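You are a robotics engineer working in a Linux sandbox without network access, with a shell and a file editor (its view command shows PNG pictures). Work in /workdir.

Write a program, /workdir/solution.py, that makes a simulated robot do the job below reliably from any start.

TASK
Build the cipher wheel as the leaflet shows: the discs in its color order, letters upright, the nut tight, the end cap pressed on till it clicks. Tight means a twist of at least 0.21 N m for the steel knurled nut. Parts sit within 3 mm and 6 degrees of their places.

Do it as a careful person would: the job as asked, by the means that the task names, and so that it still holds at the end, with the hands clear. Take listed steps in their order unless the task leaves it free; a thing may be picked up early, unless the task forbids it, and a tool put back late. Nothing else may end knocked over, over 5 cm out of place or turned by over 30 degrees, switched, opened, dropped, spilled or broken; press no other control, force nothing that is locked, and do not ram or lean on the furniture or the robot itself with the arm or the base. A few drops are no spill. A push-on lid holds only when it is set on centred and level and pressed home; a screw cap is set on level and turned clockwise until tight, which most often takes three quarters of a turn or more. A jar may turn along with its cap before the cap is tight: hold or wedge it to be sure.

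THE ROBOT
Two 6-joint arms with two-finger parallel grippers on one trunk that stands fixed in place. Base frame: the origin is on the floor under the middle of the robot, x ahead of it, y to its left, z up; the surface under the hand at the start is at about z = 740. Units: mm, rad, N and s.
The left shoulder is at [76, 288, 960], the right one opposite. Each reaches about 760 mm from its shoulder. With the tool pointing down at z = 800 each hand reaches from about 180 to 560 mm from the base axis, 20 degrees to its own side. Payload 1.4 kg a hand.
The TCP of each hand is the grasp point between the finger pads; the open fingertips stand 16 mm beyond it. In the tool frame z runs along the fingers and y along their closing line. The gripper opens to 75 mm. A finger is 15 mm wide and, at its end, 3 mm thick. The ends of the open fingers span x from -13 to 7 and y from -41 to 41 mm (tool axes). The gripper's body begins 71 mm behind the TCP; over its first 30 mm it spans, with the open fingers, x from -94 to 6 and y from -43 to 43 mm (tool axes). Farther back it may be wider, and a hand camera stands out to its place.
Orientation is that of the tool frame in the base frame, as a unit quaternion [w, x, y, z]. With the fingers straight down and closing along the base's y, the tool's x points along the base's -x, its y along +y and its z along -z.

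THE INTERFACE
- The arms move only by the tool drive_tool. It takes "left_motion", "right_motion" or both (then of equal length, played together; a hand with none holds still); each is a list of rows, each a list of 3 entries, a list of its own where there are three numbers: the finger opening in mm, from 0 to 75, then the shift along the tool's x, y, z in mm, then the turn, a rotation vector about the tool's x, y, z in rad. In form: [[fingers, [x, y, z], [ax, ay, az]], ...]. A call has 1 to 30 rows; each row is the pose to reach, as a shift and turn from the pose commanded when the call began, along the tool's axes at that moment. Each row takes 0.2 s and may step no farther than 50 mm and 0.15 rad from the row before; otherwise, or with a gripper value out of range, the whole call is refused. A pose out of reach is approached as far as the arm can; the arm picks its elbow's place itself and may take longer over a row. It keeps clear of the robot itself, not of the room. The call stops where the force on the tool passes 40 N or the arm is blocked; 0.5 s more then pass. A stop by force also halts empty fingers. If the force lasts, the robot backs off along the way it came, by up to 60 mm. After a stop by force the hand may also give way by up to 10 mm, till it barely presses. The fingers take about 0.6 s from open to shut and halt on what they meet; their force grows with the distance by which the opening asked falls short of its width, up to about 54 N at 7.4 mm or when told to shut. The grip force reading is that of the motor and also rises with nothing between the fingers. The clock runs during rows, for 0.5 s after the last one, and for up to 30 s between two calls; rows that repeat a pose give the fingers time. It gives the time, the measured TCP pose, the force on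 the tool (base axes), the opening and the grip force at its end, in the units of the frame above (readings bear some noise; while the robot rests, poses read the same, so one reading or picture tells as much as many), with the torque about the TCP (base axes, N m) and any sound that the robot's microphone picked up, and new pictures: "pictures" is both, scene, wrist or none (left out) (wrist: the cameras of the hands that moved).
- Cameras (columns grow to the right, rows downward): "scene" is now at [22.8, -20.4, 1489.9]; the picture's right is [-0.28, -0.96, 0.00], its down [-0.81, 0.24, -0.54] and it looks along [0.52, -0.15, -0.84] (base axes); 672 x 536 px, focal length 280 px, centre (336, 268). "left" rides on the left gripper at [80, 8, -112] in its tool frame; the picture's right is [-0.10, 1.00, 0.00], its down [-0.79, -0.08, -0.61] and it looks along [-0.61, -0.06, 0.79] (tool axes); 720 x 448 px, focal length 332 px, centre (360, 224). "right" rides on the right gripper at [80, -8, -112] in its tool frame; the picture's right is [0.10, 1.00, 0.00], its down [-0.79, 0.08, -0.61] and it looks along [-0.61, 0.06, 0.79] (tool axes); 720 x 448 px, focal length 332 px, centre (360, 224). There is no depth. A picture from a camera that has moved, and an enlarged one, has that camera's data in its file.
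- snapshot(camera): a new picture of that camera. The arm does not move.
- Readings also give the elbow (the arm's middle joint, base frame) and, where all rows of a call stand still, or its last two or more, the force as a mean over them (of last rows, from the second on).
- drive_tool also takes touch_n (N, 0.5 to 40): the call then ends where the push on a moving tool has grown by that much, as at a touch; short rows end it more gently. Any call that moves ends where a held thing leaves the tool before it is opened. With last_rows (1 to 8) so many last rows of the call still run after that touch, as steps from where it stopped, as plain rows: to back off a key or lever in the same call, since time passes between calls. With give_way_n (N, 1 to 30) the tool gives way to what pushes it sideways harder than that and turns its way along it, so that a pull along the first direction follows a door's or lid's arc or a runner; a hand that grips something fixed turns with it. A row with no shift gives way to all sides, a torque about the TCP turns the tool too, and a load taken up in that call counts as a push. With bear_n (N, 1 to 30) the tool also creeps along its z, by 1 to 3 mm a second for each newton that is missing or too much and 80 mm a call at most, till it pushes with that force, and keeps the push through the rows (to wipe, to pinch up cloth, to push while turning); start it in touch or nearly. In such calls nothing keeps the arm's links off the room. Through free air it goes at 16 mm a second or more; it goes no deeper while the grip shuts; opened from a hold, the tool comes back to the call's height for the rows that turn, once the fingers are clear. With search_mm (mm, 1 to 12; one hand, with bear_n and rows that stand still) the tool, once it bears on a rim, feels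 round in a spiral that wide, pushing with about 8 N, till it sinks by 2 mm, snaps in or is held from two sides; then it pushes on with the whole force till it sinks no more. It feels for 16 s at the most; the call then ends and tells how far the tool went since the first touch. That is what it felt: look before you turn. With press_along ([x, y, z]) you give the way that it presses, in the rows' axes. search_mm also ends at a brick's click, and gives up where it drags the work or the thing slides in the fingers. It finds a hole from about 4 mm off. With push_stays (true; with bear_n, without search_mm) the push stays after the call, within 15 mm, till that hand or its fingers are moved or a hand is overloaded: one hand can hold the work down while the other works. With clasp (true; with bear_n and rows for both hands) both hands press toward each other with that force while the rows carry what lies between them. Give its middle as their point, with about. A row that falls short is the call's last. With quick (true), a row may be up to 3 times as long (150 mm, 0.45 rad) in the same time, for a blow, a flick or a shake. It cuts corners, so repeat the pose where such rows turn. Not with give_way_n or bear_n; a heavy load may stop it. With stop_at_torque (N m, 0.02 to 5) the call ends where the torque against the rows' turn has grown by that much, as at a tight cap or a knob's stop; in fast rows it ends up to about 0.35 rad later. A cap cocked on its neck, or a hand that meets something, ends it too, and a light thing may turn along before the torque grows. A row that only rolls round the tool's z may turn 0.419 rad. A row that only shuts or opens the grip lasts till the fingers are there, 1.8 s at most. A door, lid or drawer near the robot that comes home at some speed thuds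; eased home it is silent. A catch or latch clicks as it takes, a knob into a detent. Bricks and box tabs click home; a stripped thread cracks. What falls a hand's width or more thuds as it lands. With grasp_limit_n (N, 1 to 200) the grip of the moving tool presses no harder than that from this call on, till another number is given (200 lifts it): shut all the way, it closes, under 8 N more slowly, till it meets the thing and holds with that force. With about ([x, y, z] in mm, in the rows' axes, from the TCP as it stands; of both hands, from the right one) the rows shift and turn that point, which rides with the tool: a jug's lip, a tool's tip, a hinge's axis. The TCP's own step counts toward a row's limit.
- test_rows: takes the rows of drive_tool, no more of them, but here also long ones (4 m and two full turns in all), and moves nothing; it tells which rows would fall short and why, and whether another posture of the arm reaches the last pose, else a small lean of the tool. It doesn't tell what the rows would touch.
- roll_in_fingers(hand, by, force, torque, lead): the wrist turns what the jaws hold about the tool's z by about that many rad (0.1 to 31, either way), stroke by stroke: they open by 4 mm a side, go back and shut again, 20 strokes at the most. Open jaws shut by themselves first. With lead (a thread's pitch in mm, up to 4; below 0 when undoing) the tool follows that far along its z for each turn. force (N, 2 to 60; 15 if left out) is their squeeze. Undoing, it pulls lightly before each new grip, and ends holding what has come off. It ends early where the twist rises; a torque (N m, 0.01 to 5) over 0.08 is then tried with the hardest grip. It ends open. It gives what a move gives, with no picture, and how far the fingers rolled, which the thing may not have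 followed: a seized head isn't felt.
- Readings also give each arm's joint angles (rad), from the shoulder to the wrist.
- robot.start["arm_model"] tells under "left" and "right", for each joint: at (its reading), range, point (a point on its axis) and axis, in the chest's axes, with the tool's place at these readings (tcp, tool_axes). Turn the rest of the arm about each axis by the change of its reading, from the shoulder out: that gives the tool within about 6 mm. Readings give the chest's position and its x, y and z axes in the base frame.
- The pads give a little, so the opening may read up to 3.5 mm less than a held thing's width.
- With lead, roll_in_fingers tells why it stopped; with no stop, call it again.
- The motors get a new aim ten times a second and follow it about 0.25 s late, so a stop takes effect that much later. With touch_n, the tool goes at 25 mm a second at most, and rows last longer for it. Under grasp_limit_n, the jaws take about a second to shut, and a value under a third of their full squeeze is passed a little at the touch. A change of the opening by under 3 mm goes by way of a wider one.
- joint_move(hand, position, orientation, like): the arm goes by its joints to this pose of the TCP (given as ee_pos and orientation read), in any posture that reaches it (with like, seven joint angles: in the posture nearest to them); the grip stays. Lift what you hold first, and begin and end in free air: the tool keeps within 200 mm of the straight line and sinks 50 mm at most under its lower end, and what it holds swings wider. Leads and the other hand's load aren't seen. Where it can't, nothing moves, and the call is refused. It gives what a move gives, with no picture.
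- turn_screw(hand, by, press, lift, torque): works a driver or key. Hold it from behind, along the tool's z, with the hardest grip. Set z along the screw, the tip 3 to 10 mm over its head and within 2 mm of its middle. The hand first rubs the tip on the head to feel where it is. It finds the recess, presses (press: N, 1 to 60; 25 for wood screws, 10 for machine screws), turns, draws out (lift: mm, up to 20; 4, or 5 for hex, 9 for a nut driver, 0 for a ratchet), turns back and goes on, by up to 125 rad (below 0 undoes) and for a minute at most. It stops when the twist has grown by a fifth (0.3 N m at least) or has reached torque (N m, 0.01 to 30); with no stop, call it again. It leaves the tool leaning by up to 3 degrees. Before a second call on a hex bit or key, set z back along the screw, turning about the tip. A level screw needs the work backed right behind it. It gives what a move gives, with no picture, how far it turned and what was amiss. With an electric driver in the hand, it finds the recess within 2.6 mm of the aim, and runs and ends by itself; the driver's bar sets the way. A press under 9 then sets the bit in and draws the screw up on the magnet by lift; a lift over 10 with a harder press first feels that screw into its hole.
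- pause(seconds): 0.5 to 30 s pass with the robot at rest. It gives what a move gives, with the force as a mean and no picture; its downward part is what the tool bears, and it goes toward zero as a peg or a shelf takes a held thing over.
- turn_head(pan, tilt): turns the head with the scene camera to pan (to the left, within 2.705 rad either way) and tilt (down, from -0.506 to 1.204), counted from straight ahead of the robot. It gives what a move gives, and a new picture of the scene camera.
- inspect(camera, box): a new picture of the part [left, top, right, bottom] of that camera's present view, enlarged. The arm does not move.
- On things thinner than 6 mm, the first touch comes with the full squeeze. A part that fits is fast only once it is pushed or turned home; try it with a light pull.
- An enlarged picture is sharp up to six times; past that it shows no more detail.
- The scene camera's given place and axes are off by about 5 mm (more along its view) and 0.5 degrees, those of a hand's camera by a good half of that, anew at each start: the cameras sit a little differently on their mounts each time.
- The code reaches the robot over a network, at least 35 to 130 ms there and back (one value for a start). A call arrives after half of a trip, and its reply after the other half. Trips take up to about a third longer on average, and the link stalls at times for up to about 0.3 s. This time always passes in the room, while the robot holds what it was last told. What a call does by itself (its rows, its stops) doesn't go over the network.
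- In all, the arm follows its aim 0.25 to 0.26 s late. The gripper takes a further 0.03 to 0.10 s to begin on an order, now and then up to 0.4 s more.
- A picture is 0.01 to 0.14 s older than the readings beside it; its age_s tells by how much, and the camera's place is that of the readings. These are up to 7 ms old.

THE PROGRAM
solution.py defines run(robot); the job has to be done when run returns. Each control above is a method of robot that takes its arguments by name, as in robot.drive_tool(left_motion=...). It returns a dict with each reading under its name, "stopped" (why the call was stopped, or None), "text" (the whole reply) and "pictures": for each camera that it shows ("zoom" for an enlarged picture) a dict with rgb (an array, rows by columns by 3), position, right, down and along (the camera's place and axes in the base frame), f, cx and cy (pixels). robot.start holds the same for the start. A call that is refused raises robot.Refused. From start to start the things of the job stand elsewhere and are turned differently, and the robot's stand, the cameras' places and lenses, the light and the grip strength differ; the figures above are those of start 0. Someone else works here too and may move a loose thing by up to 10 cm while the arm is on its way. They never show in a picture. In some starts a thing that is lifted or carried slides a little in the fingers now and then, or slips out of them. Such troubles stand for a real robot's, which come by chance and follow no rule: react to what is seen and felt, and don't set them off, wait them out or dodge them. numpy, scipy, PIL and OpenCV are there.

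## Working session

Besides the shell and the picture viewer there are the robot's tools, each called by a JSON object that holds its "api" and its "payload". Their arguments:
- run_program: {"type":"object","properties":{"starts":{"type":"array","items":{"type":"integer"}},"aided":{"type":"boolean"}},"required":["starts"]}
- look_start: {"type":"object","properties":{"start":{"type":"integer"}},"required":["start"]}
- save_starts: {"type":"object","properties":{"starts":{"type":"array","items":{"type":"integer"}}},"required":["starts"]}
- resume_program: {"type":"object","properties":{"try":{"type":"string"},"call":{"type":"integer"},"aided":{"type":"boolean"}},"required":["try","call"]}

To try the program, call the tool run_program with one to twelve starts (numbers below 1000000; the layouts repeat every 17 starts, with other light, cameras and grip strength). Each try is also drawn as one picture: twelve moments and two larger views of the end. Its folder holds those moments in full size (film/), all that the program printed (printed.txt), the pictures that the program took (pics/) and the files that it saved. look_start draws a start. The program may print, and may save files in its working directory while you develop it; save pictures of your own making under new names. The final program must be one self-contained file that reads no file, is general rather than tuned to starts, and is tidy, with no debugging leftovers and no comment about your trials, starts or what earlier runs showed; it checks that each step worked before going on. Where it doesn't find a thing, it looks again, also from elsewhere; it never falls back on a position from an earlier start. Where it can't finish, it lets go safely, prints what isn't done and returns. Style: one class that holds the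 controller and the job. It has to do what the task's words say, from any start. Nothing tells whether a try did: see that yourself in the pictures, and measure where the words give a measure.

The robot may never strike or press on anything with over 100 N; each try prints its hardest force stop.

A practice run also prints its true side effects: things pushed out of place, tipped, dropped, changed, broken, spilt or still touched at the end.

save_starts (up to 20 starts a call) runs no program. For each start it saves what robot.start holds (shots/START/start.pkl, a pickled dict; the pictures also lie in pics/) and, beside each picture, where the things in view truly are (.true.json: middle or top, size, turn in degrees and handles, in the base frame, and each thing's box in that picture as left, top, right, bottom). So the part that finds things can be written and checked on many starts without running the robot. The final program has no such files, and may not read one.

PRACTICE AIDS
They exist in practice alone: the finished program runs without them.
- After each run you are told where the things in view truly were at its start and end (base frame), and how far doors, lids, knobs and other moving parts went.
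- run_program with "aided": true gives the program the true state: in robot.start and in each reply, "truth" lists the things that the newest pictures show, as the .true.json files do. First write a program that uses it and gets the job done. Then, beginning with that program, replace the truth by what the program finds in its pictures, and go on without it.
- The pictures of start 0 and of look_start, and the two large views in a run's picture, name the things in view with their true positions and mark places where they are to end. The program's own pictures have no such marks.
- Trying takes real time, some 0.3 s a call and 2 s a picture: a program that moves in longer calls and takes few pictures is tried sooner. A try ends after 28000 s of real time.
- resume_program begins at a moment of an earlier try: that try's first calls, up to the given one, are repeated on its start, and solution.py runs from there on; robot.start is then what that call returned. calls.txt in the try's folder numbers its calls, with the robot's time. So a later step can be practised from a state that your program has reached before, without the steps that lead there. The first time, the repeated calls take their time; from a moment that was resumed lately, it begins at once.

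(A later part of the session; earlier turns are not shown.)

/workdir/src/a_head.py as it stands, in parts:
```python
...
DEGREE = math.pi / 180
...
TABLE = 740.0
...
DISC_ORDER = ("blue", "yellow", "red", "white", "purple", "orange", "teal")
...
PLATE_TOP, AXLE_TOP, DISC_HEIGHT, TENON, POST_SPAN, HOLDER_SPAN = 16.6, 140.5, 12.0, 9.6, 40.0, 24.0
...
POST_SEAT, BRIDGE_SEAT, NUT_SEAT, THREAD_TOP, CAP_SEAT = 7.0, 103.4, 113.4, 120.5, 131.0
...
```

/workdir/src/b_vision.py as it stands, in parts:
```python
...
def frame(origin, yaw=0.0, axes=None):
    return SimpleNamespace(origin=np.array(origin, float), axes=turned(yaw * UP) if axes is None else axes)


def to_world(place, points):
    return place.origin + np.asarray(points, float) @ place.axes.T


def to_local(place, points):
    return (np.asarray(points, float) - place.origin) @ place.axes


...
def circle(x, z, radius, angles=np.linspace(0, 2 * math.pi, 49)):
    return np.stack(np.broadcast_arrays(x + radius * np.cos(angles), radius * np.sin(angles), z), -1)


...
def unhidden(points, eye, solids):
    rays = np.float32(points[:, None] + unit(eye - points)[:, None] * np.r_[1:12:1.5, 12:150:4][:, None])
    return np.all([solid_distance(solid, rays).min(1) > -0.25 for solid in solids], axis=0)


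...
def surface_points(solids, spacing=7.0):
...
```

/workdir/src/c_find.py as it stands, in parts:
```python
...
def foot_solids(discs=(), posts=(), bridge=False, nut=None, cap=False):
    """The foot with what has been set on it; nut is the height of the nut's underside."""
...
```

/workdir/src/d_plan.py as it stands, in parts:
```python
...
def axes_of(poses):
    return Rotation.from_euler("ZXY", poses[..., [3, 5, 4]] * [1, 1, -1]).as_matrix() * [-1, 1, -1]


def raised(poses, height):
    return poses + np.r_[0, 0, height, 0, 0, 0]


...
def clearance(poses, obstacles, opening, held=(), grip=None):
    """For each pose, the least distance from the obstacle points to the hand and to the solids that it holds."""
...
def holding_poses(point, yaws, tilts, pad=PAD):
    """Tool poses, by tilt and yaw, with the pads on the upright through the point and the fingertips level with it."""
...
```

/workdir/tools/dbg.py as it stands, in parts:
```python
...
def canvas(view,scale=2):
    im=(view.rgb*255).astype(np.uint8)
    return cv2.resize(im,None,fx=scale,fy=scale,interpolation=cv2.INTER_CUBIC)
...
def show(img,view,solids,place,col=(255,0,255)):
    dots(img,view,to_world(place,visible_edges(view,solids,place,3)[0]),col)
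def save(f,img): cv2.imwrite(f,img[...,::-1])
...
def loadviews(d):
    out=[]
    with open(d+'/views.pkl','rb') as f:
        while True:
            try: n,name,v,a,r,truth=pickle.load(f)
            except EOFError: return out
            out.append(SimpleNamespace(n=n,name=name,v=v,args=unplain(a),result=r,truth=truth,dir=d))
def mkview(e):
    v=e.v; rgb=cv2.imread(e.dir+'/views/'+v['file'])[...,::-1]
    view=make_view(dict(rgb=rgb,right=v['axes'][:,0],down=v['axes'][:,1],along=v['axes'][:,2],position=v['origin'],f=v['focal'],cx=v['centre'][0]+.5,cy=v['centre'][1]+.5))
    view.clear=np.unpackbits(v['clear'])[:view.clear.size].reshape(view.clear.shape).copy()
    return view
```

View /workdir/view/p1.png

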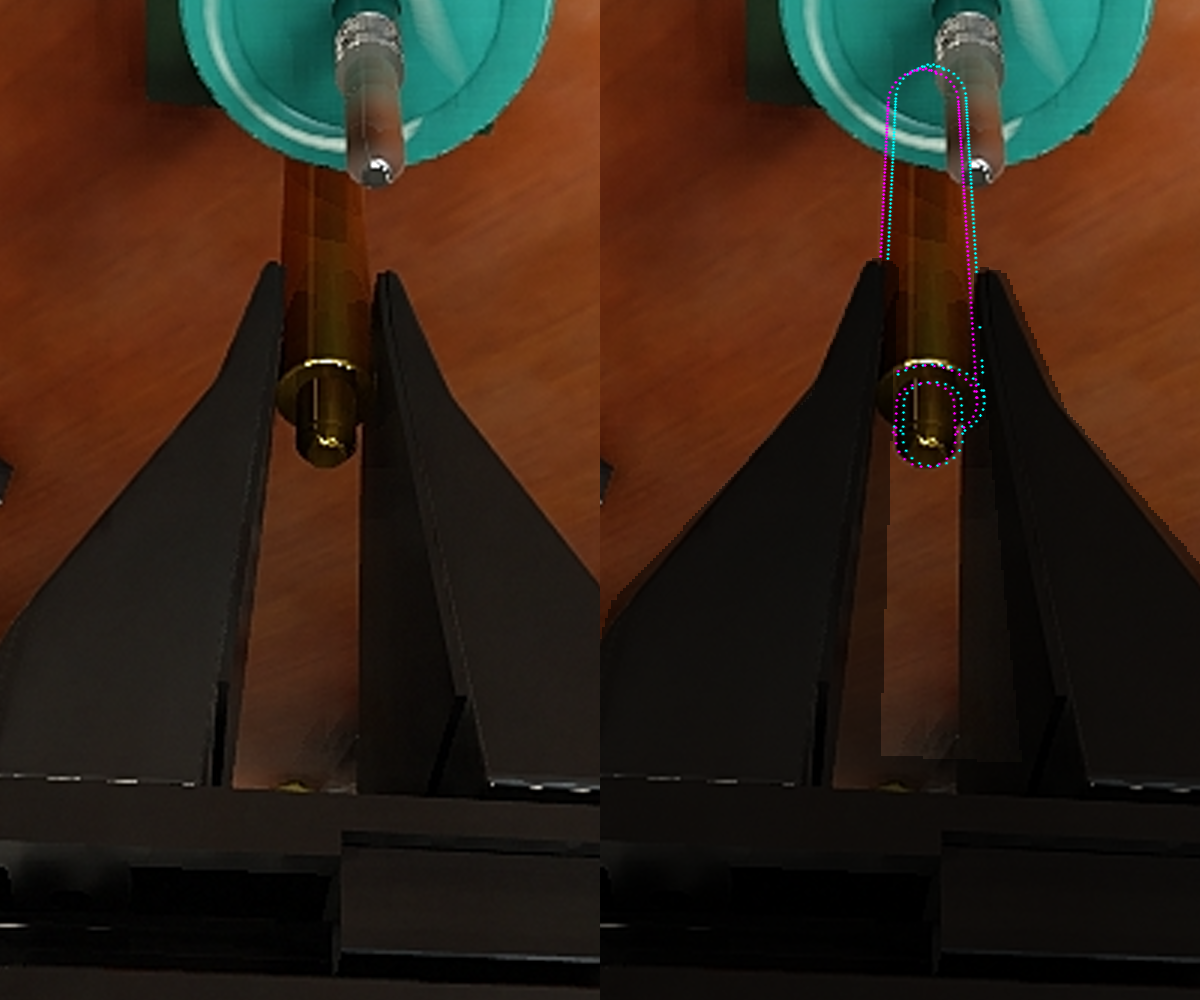

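```bash
cd /workdir && cat > tools/p2.py <<'EOF'
exec(open('/workdir/tools/dbg.py').read())
foot=frame([400,0,TABLE]); solids=foot_solids(DISC_ORDER,[-40])
obs=to_world(foot,surface_points(solids,2.5))
for tip in (80,85):
  for tilt in (0,10,20,30):
    yaws=np.arange(0,181,15)*DEGREE
    poses=holding_poses(to_world(foot,[40,0,POST_SEAT+tip]),yaws,[tilt*DEGREE])
    c=clearance(poses,obs,21)
    vis=[]
    for p in raised(poses,16):
        eye=p[:3]+axes_of(p)@[80,-8,-112]
        pts=circle(40,PLATE_TOP+15,7,np.arange(12)*math.pi/6)
        vis.append(unhidden(pts,to_local(foot,eye),solids).mean())
    print(tip,tilt,np.round(c,0),np.round(vis,1))
es=[e for e in loadviews('runs/014_start34') if e.name=='locate' and e.n in (124,125)]
ims=[]
for e in es:
    view=mkview(e); im=canvas(view,1.5); show(im,view,e.args[0],e.result); ims.append(im[:450])
save('view/p1.png',np.vstack(ims))
EOF
python3 tools/p2.py; grep -c SLID runs/014_*/log.txt; grep SLID runs/014_*/log.txt | cut -c1-120 | awk '{print $1,$2}' | tr '\n' ' '
```

```text
80 0 [ 9.  6.  2. -0. -2. -1. -0. -2. -3. -5. -8. -2.  3.] [0.  0.  0.5 1.  1.  1.  1.  1.  1.  1.  1.  1.  1. ]
80 10 [ 8.  4.  1. -1. -2. -1.  0. -1. -2. -2. -0.  3.  6.] [0.  0.  0.4 1.  1.  1.  1.  1.  1.  1.  1.  1.  1. ]
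80 20 [ 6.  3. -0. -2. -2. -1.  0. -0. -1. -1.  2.  5.  8.] [0.  0.  0.4 1.  1.  1.  1.  1.  1.  1.  1.  1.  1. ]
80 30 [ 4. -0. -4. -7. -3. -2.  0.  0. -0.  0.  3.  6.  9.] [0.  0.  0.4 1.  1.  1.  1.  1.  1.  1.  1.  1.  1. ]
85 0 [ 9.  6.  2. -0. -1. -0.  1. -1. -2. -2. -5. -1.  5.] [0.  0.  0.5 1.  1.  1.  1.  1.  1.  1.  1.  1.  1. ]
85 10 [ 8.  5.  2. -0. -1. -0.  1.  0. -0. -0.  2.  5.  7.] [0.  0.  0.4 1.  1.  1.  1.  1.  1.  1.  1.  1.  1. ]
85 20 [ 8.  5.  1. -1. -1. -0.  1.  1.  0.  0.  3.  6.  9.] [0.  0.  0.4 1.  1.  1.  1.  1.  1.  1.  1.  1.  1. ]
85 30 [ 7.  2. -1. -5. -1. -1.  1.  1.  1.  1.  3.  7. 10.] [0.  0.  0.4 1.  1.  1.  1.  1.  1.  1.  1.  1.  1. ]
runs/014_start22/log.txt:0
runs/014_start31/log.txt:9
runs/014_start34/log.txt:8
runs/014_start35/log.txt:0
runs/014_start31/log.txt: 41 runs/014_start31/log.txt:118 281.0 runs/014_start31/log.txt:121 285.5 runs/014_start31/log.txt:122 287.2 runs/014_start31/log.txt:123 289.2 runs/014_start31/log.txt:131 315.6 runs/014_start31/log.txt:133 319.0 runs/014_start31/log.txt:134 320.6 runs/014_start31/log.txt:135 322.3 runs/014_start34/log.txt: 70 runs/014_start34/log.txt:124 297.3 runs/014_start34/log.txt:125 299.1 runs/014_start34/log.txt:133 325.3 runs/014_start34/log.txt:137 330.7 runs/014_start34/log.txt:138 332.2 runs/014_start34/log.txt:145 358.0 runs/014_start34/log.txt:149 365.2 
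```

View /workdir/view/p1.png

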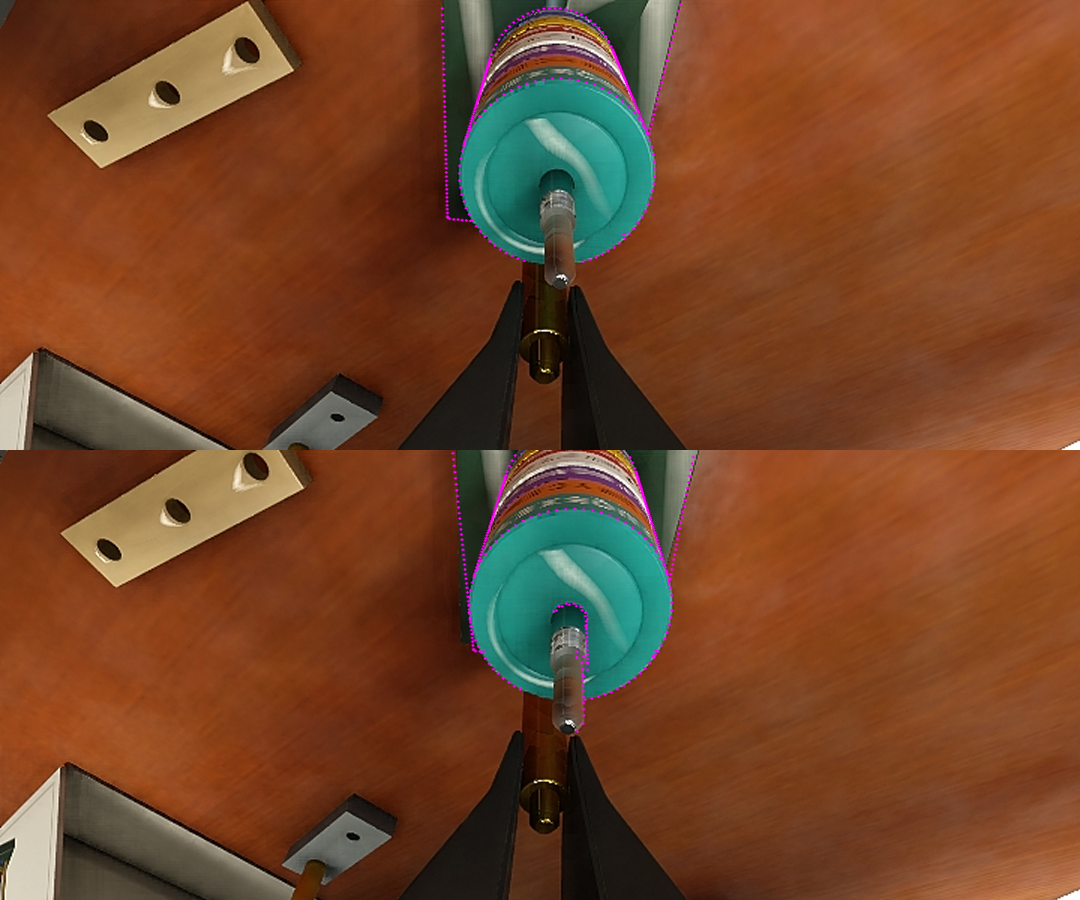

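```bash
cd /workdir && awk '$1>=38 && $1<=44' runs/014_start31/log.txt | cut -c1-150; echo; awk '$1>=67 && $1<=73' runs/014_start34/log.txt | cut -c1-150; cat runs/014_start34/printed.txt | head -20; sed -n 1,12p runs/014_start34/calls.txt
```

```text
 38 101.3      drive r 18  [ 400.5 -108.2 1024.2] gap 46.8 F [-1.5, -0.6, -0.2] M [0.01, 0.0, -0.02]  
 39 102.9      drive r 5  [423.  -58.6 920.6] gap 46.8 F [-0.5, -0.7, 0.0] M [-0.03, 0.01, 0.02]  
 39 102.9  - line_up right blue disc
 39 102.9     fit_held  m 0.41 q 0.63 d [-2.3 -0.4 -0.2] rot [-0.  -1.7 -0. ] 0.2s
 39 102.9     locate green m 0.40 q 0.78 d [ 0.3 -1.4 -0.1] yaw -0.2 lean [0.2 0.7] 0.3s
 39 102.9     OVER est [  1.4  -3.4 161.1] true [  2.  -3. 160.] tilt 2 ERR [-0.8 -0.5  1.1]
 40 104.5      drive r 3  [422.7 -52.6 906.1] gap 46.8 F [-0.2, 0.3, 0.0] M [0.01, -0.03, -0.04]  
 40 104.5     fit_held  m 0.41 q 0.64 d [-2.2 -0.5 -0.3] rot [-0.2 -1.8  0.1] 0.2s
 40 104.5     locate green m 0.43 q 0.76 d [-0.1 -1.   0.9] yaw -0.0 lean [-0.  0.] 0.2s
 40 104.5     OVER est [  0.6   3.2 145.4] true [  1.   3. 146.] tilt 1 ERR [-0.4  0.1 -0.6]
 41 106.0      drive r 2  [422.4 -55.5 905.1] gap 46.8 F [0.8, 0.8, -0.3] M [0.0, -0.01, -0.01]  
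 41 106.0     fit_held SLID m 0.37 q 0.61 d [-2.7 -0.1  0.3] rot [-0.2 -2.2  0. ] 0.2s
 41 106.0     locate green m 0.44 q 0.73 d [ 1.2 -1.2  0. ] yaw -0.2 lean [-0.1 -0.1] 0.2s
 41 106.0     OVER est [ -0.4   2.3 144. ] true [  0.   2. 145.] tilt 0 ERR [-0.4  0.2 -1. ]
 42 107.4      drive r 2  [421.9 -57.7 904.3] gap 46.8 F [0.8, 0.1, -1.0] M [0.0, 0.01, -0.02]  
 42 107.4     fit_held  m 0.39 q 0.62 d [-0.1 -0.1 -0. ] rot [-0.   0.1  0. ] 0.2s
 42 107.4     locate green m 0.46 q 0.74 d [ 0.2  0.1 -0.1] yaw -0.0 lean [-0.1 -0.1] 0.2s
 42 107.4     OVER est [ -0.8   0.1 143.3] true [ -1.   0. 144.] tilt 0 ERR [ 0.2  0.1 -0.7]
 43 108.8      drive r 2  [423.2 -58.  908.2] gap 46.8 F [-0.4, -1.2, -0.2] M [0.0, -0.01, 0.0]  
 43 108.8     fit_held  m 0.38 q 0.62 d [-0.4 -0.2 -0.1] rot [ 0.   0.1 -0. ] 0.2s
 43 108.8     locate green m 0.48 q 0.75 d [-0.4  0.3  0.3] yaw 0.0 lean [0.1 0.1] 0.2s
 43 108.8     OVER est [  0.9  -0.7 147.2] true [  1.  -1. 148.] tilt 0 ERR [-0.1  0.2 -0.8]
 43 108.8  - lower_in right blue disc
 44 113.2      drive r 17 {'touch_n': 5} [422.7 -57.4 828.8] gap 46.8 F [0.4, 0.5, 0.2] M [0.02, 0.02, 0.01]  
 44 113.2  - release right

 67 164.4      drive r 2  [ 422.4 -301.   760.2] gap 46.2 F [-0.2, 0.5, 0.7] M [0.03, -0.02, 0.01]  
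 68 165.5      drive r 3  [ 421.8 -301.5  786.9] gap 46.2 F [0.3, 0.2, -0.7] M [0.0, -0.02, 0.01]  
 69 174.0      drive r 18  [401.9 -18.3 978.8] gap 46.2 F [1.0, 1.5, 1.0] M [-0.01, 0.02, 0.01]  
 70 175.3      drive r 4  [421.7 -27.8 921.5] gap 46.2 F [-0.3, -1.0, -0.6] M [0.02, 0.02, 0.0]  
 70 175.3  - line_up right white disc
 70 175.3     fit_held SLID m 0.50 q 0.73 d [-2.1 -0.3 -0.6] rot [ 0.1 -0.6 -0. ] 0.2s
 70 175.3     locate green m 0.52 q 0.78 d [ 1.7 -2.4  3.4] yaw -0.4 lean [0.1 0.2] 0.3s
 70 175.3     OVER est [  0.1   2.9 159.4] true [  1.   3. 160.] tilt 1 ERR [-1.  -0.1 -0.6]
 71 177.1      drive r 3  [422.5 -31.2 908.1] gap 46.2 F [0.1, -0.3, 0.3] M [0.01, 0.02, 0.0]  
 71 177.1     fit_held  m 0.46 q 0.70 d [0.1 0.2 0.1] rot [ 0.  0. -0.] 0.1s
 71 177.1     locate green m 0.54 q 0.73 d [-0.3  0.  -0.4] yaw -0.0 lean [-0.1 -0.1] 0.2s
 71 177.1     OVER est [  1.2  -0.2 146.2] true [  2.   0. 146.] tilt 1 ERR [-0.8 -0.2  0.2]
 72 178.4      drive r 2  [420.5 -31.2 906.7] gap 46.2 F [1.6, 0.9, 0.4] M [0.03, 0.0, 0.01]  
 72 178.4     fit_held  m 0.49 q 0.72 d [0.2 0.1 0.1] rot [0.  0.1 0. ] 0.2s
 72 178.4     locate green m 0.54 q 0.73 d [-0.5  1.   0.5] yaw 0.1 lean [-0.  0.] 0.2s
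 72 178.4     OVER est [ -0.3  -1.3 144.2] true [  0.  -1. 145.] tilt 0 ERR [-0.3 -0.4 -0.8]
 73 179.8      drive r 2  [421.3 -29.5 908. ] gap 46.2 F [-1.5, -0.3, -0.5] M [0.03, 0.01, -0.01]  
 73 179.8     fit_held  m 0.47 q 0.71 d [0.3 0.2 0.4] rot [ 0.  0. -0.] 0.2s
 73 179.8     locate green m 0.53 q 0.75 d [-0.7  0.8 -0.7] yaw 0.1 lean [0. 0.] 0.3s
 73 179.8     OVER est [  1.2  -0.2 146. ] true [  2.   0. 146.] tilt 1 ERR [-0.9 -0.2 -0. ]
 73 179.8  - lower_in right white disc
Trying to put on the first post: the first post does not go on.
Trying to put on the first post: something is under the first post.
Not done: put on the first post; put on the second post; put on the bridge; put on the nut; tighten the nut; press on the end cap.
1 2.9 s drive_tool
2 6.8 s drive_tool
3 8.2 s turn_head
4 8.6 s inspect
5 8.7 s inspect
6 18.2 s drive_tool
7 23.8 s drive_tool
8 27.4 s drive_tool
9 30.8 s drive_tool
10 32.0 s drive_tool
11 33.9 s drive_tool
12 35.8 s drive_tool
```

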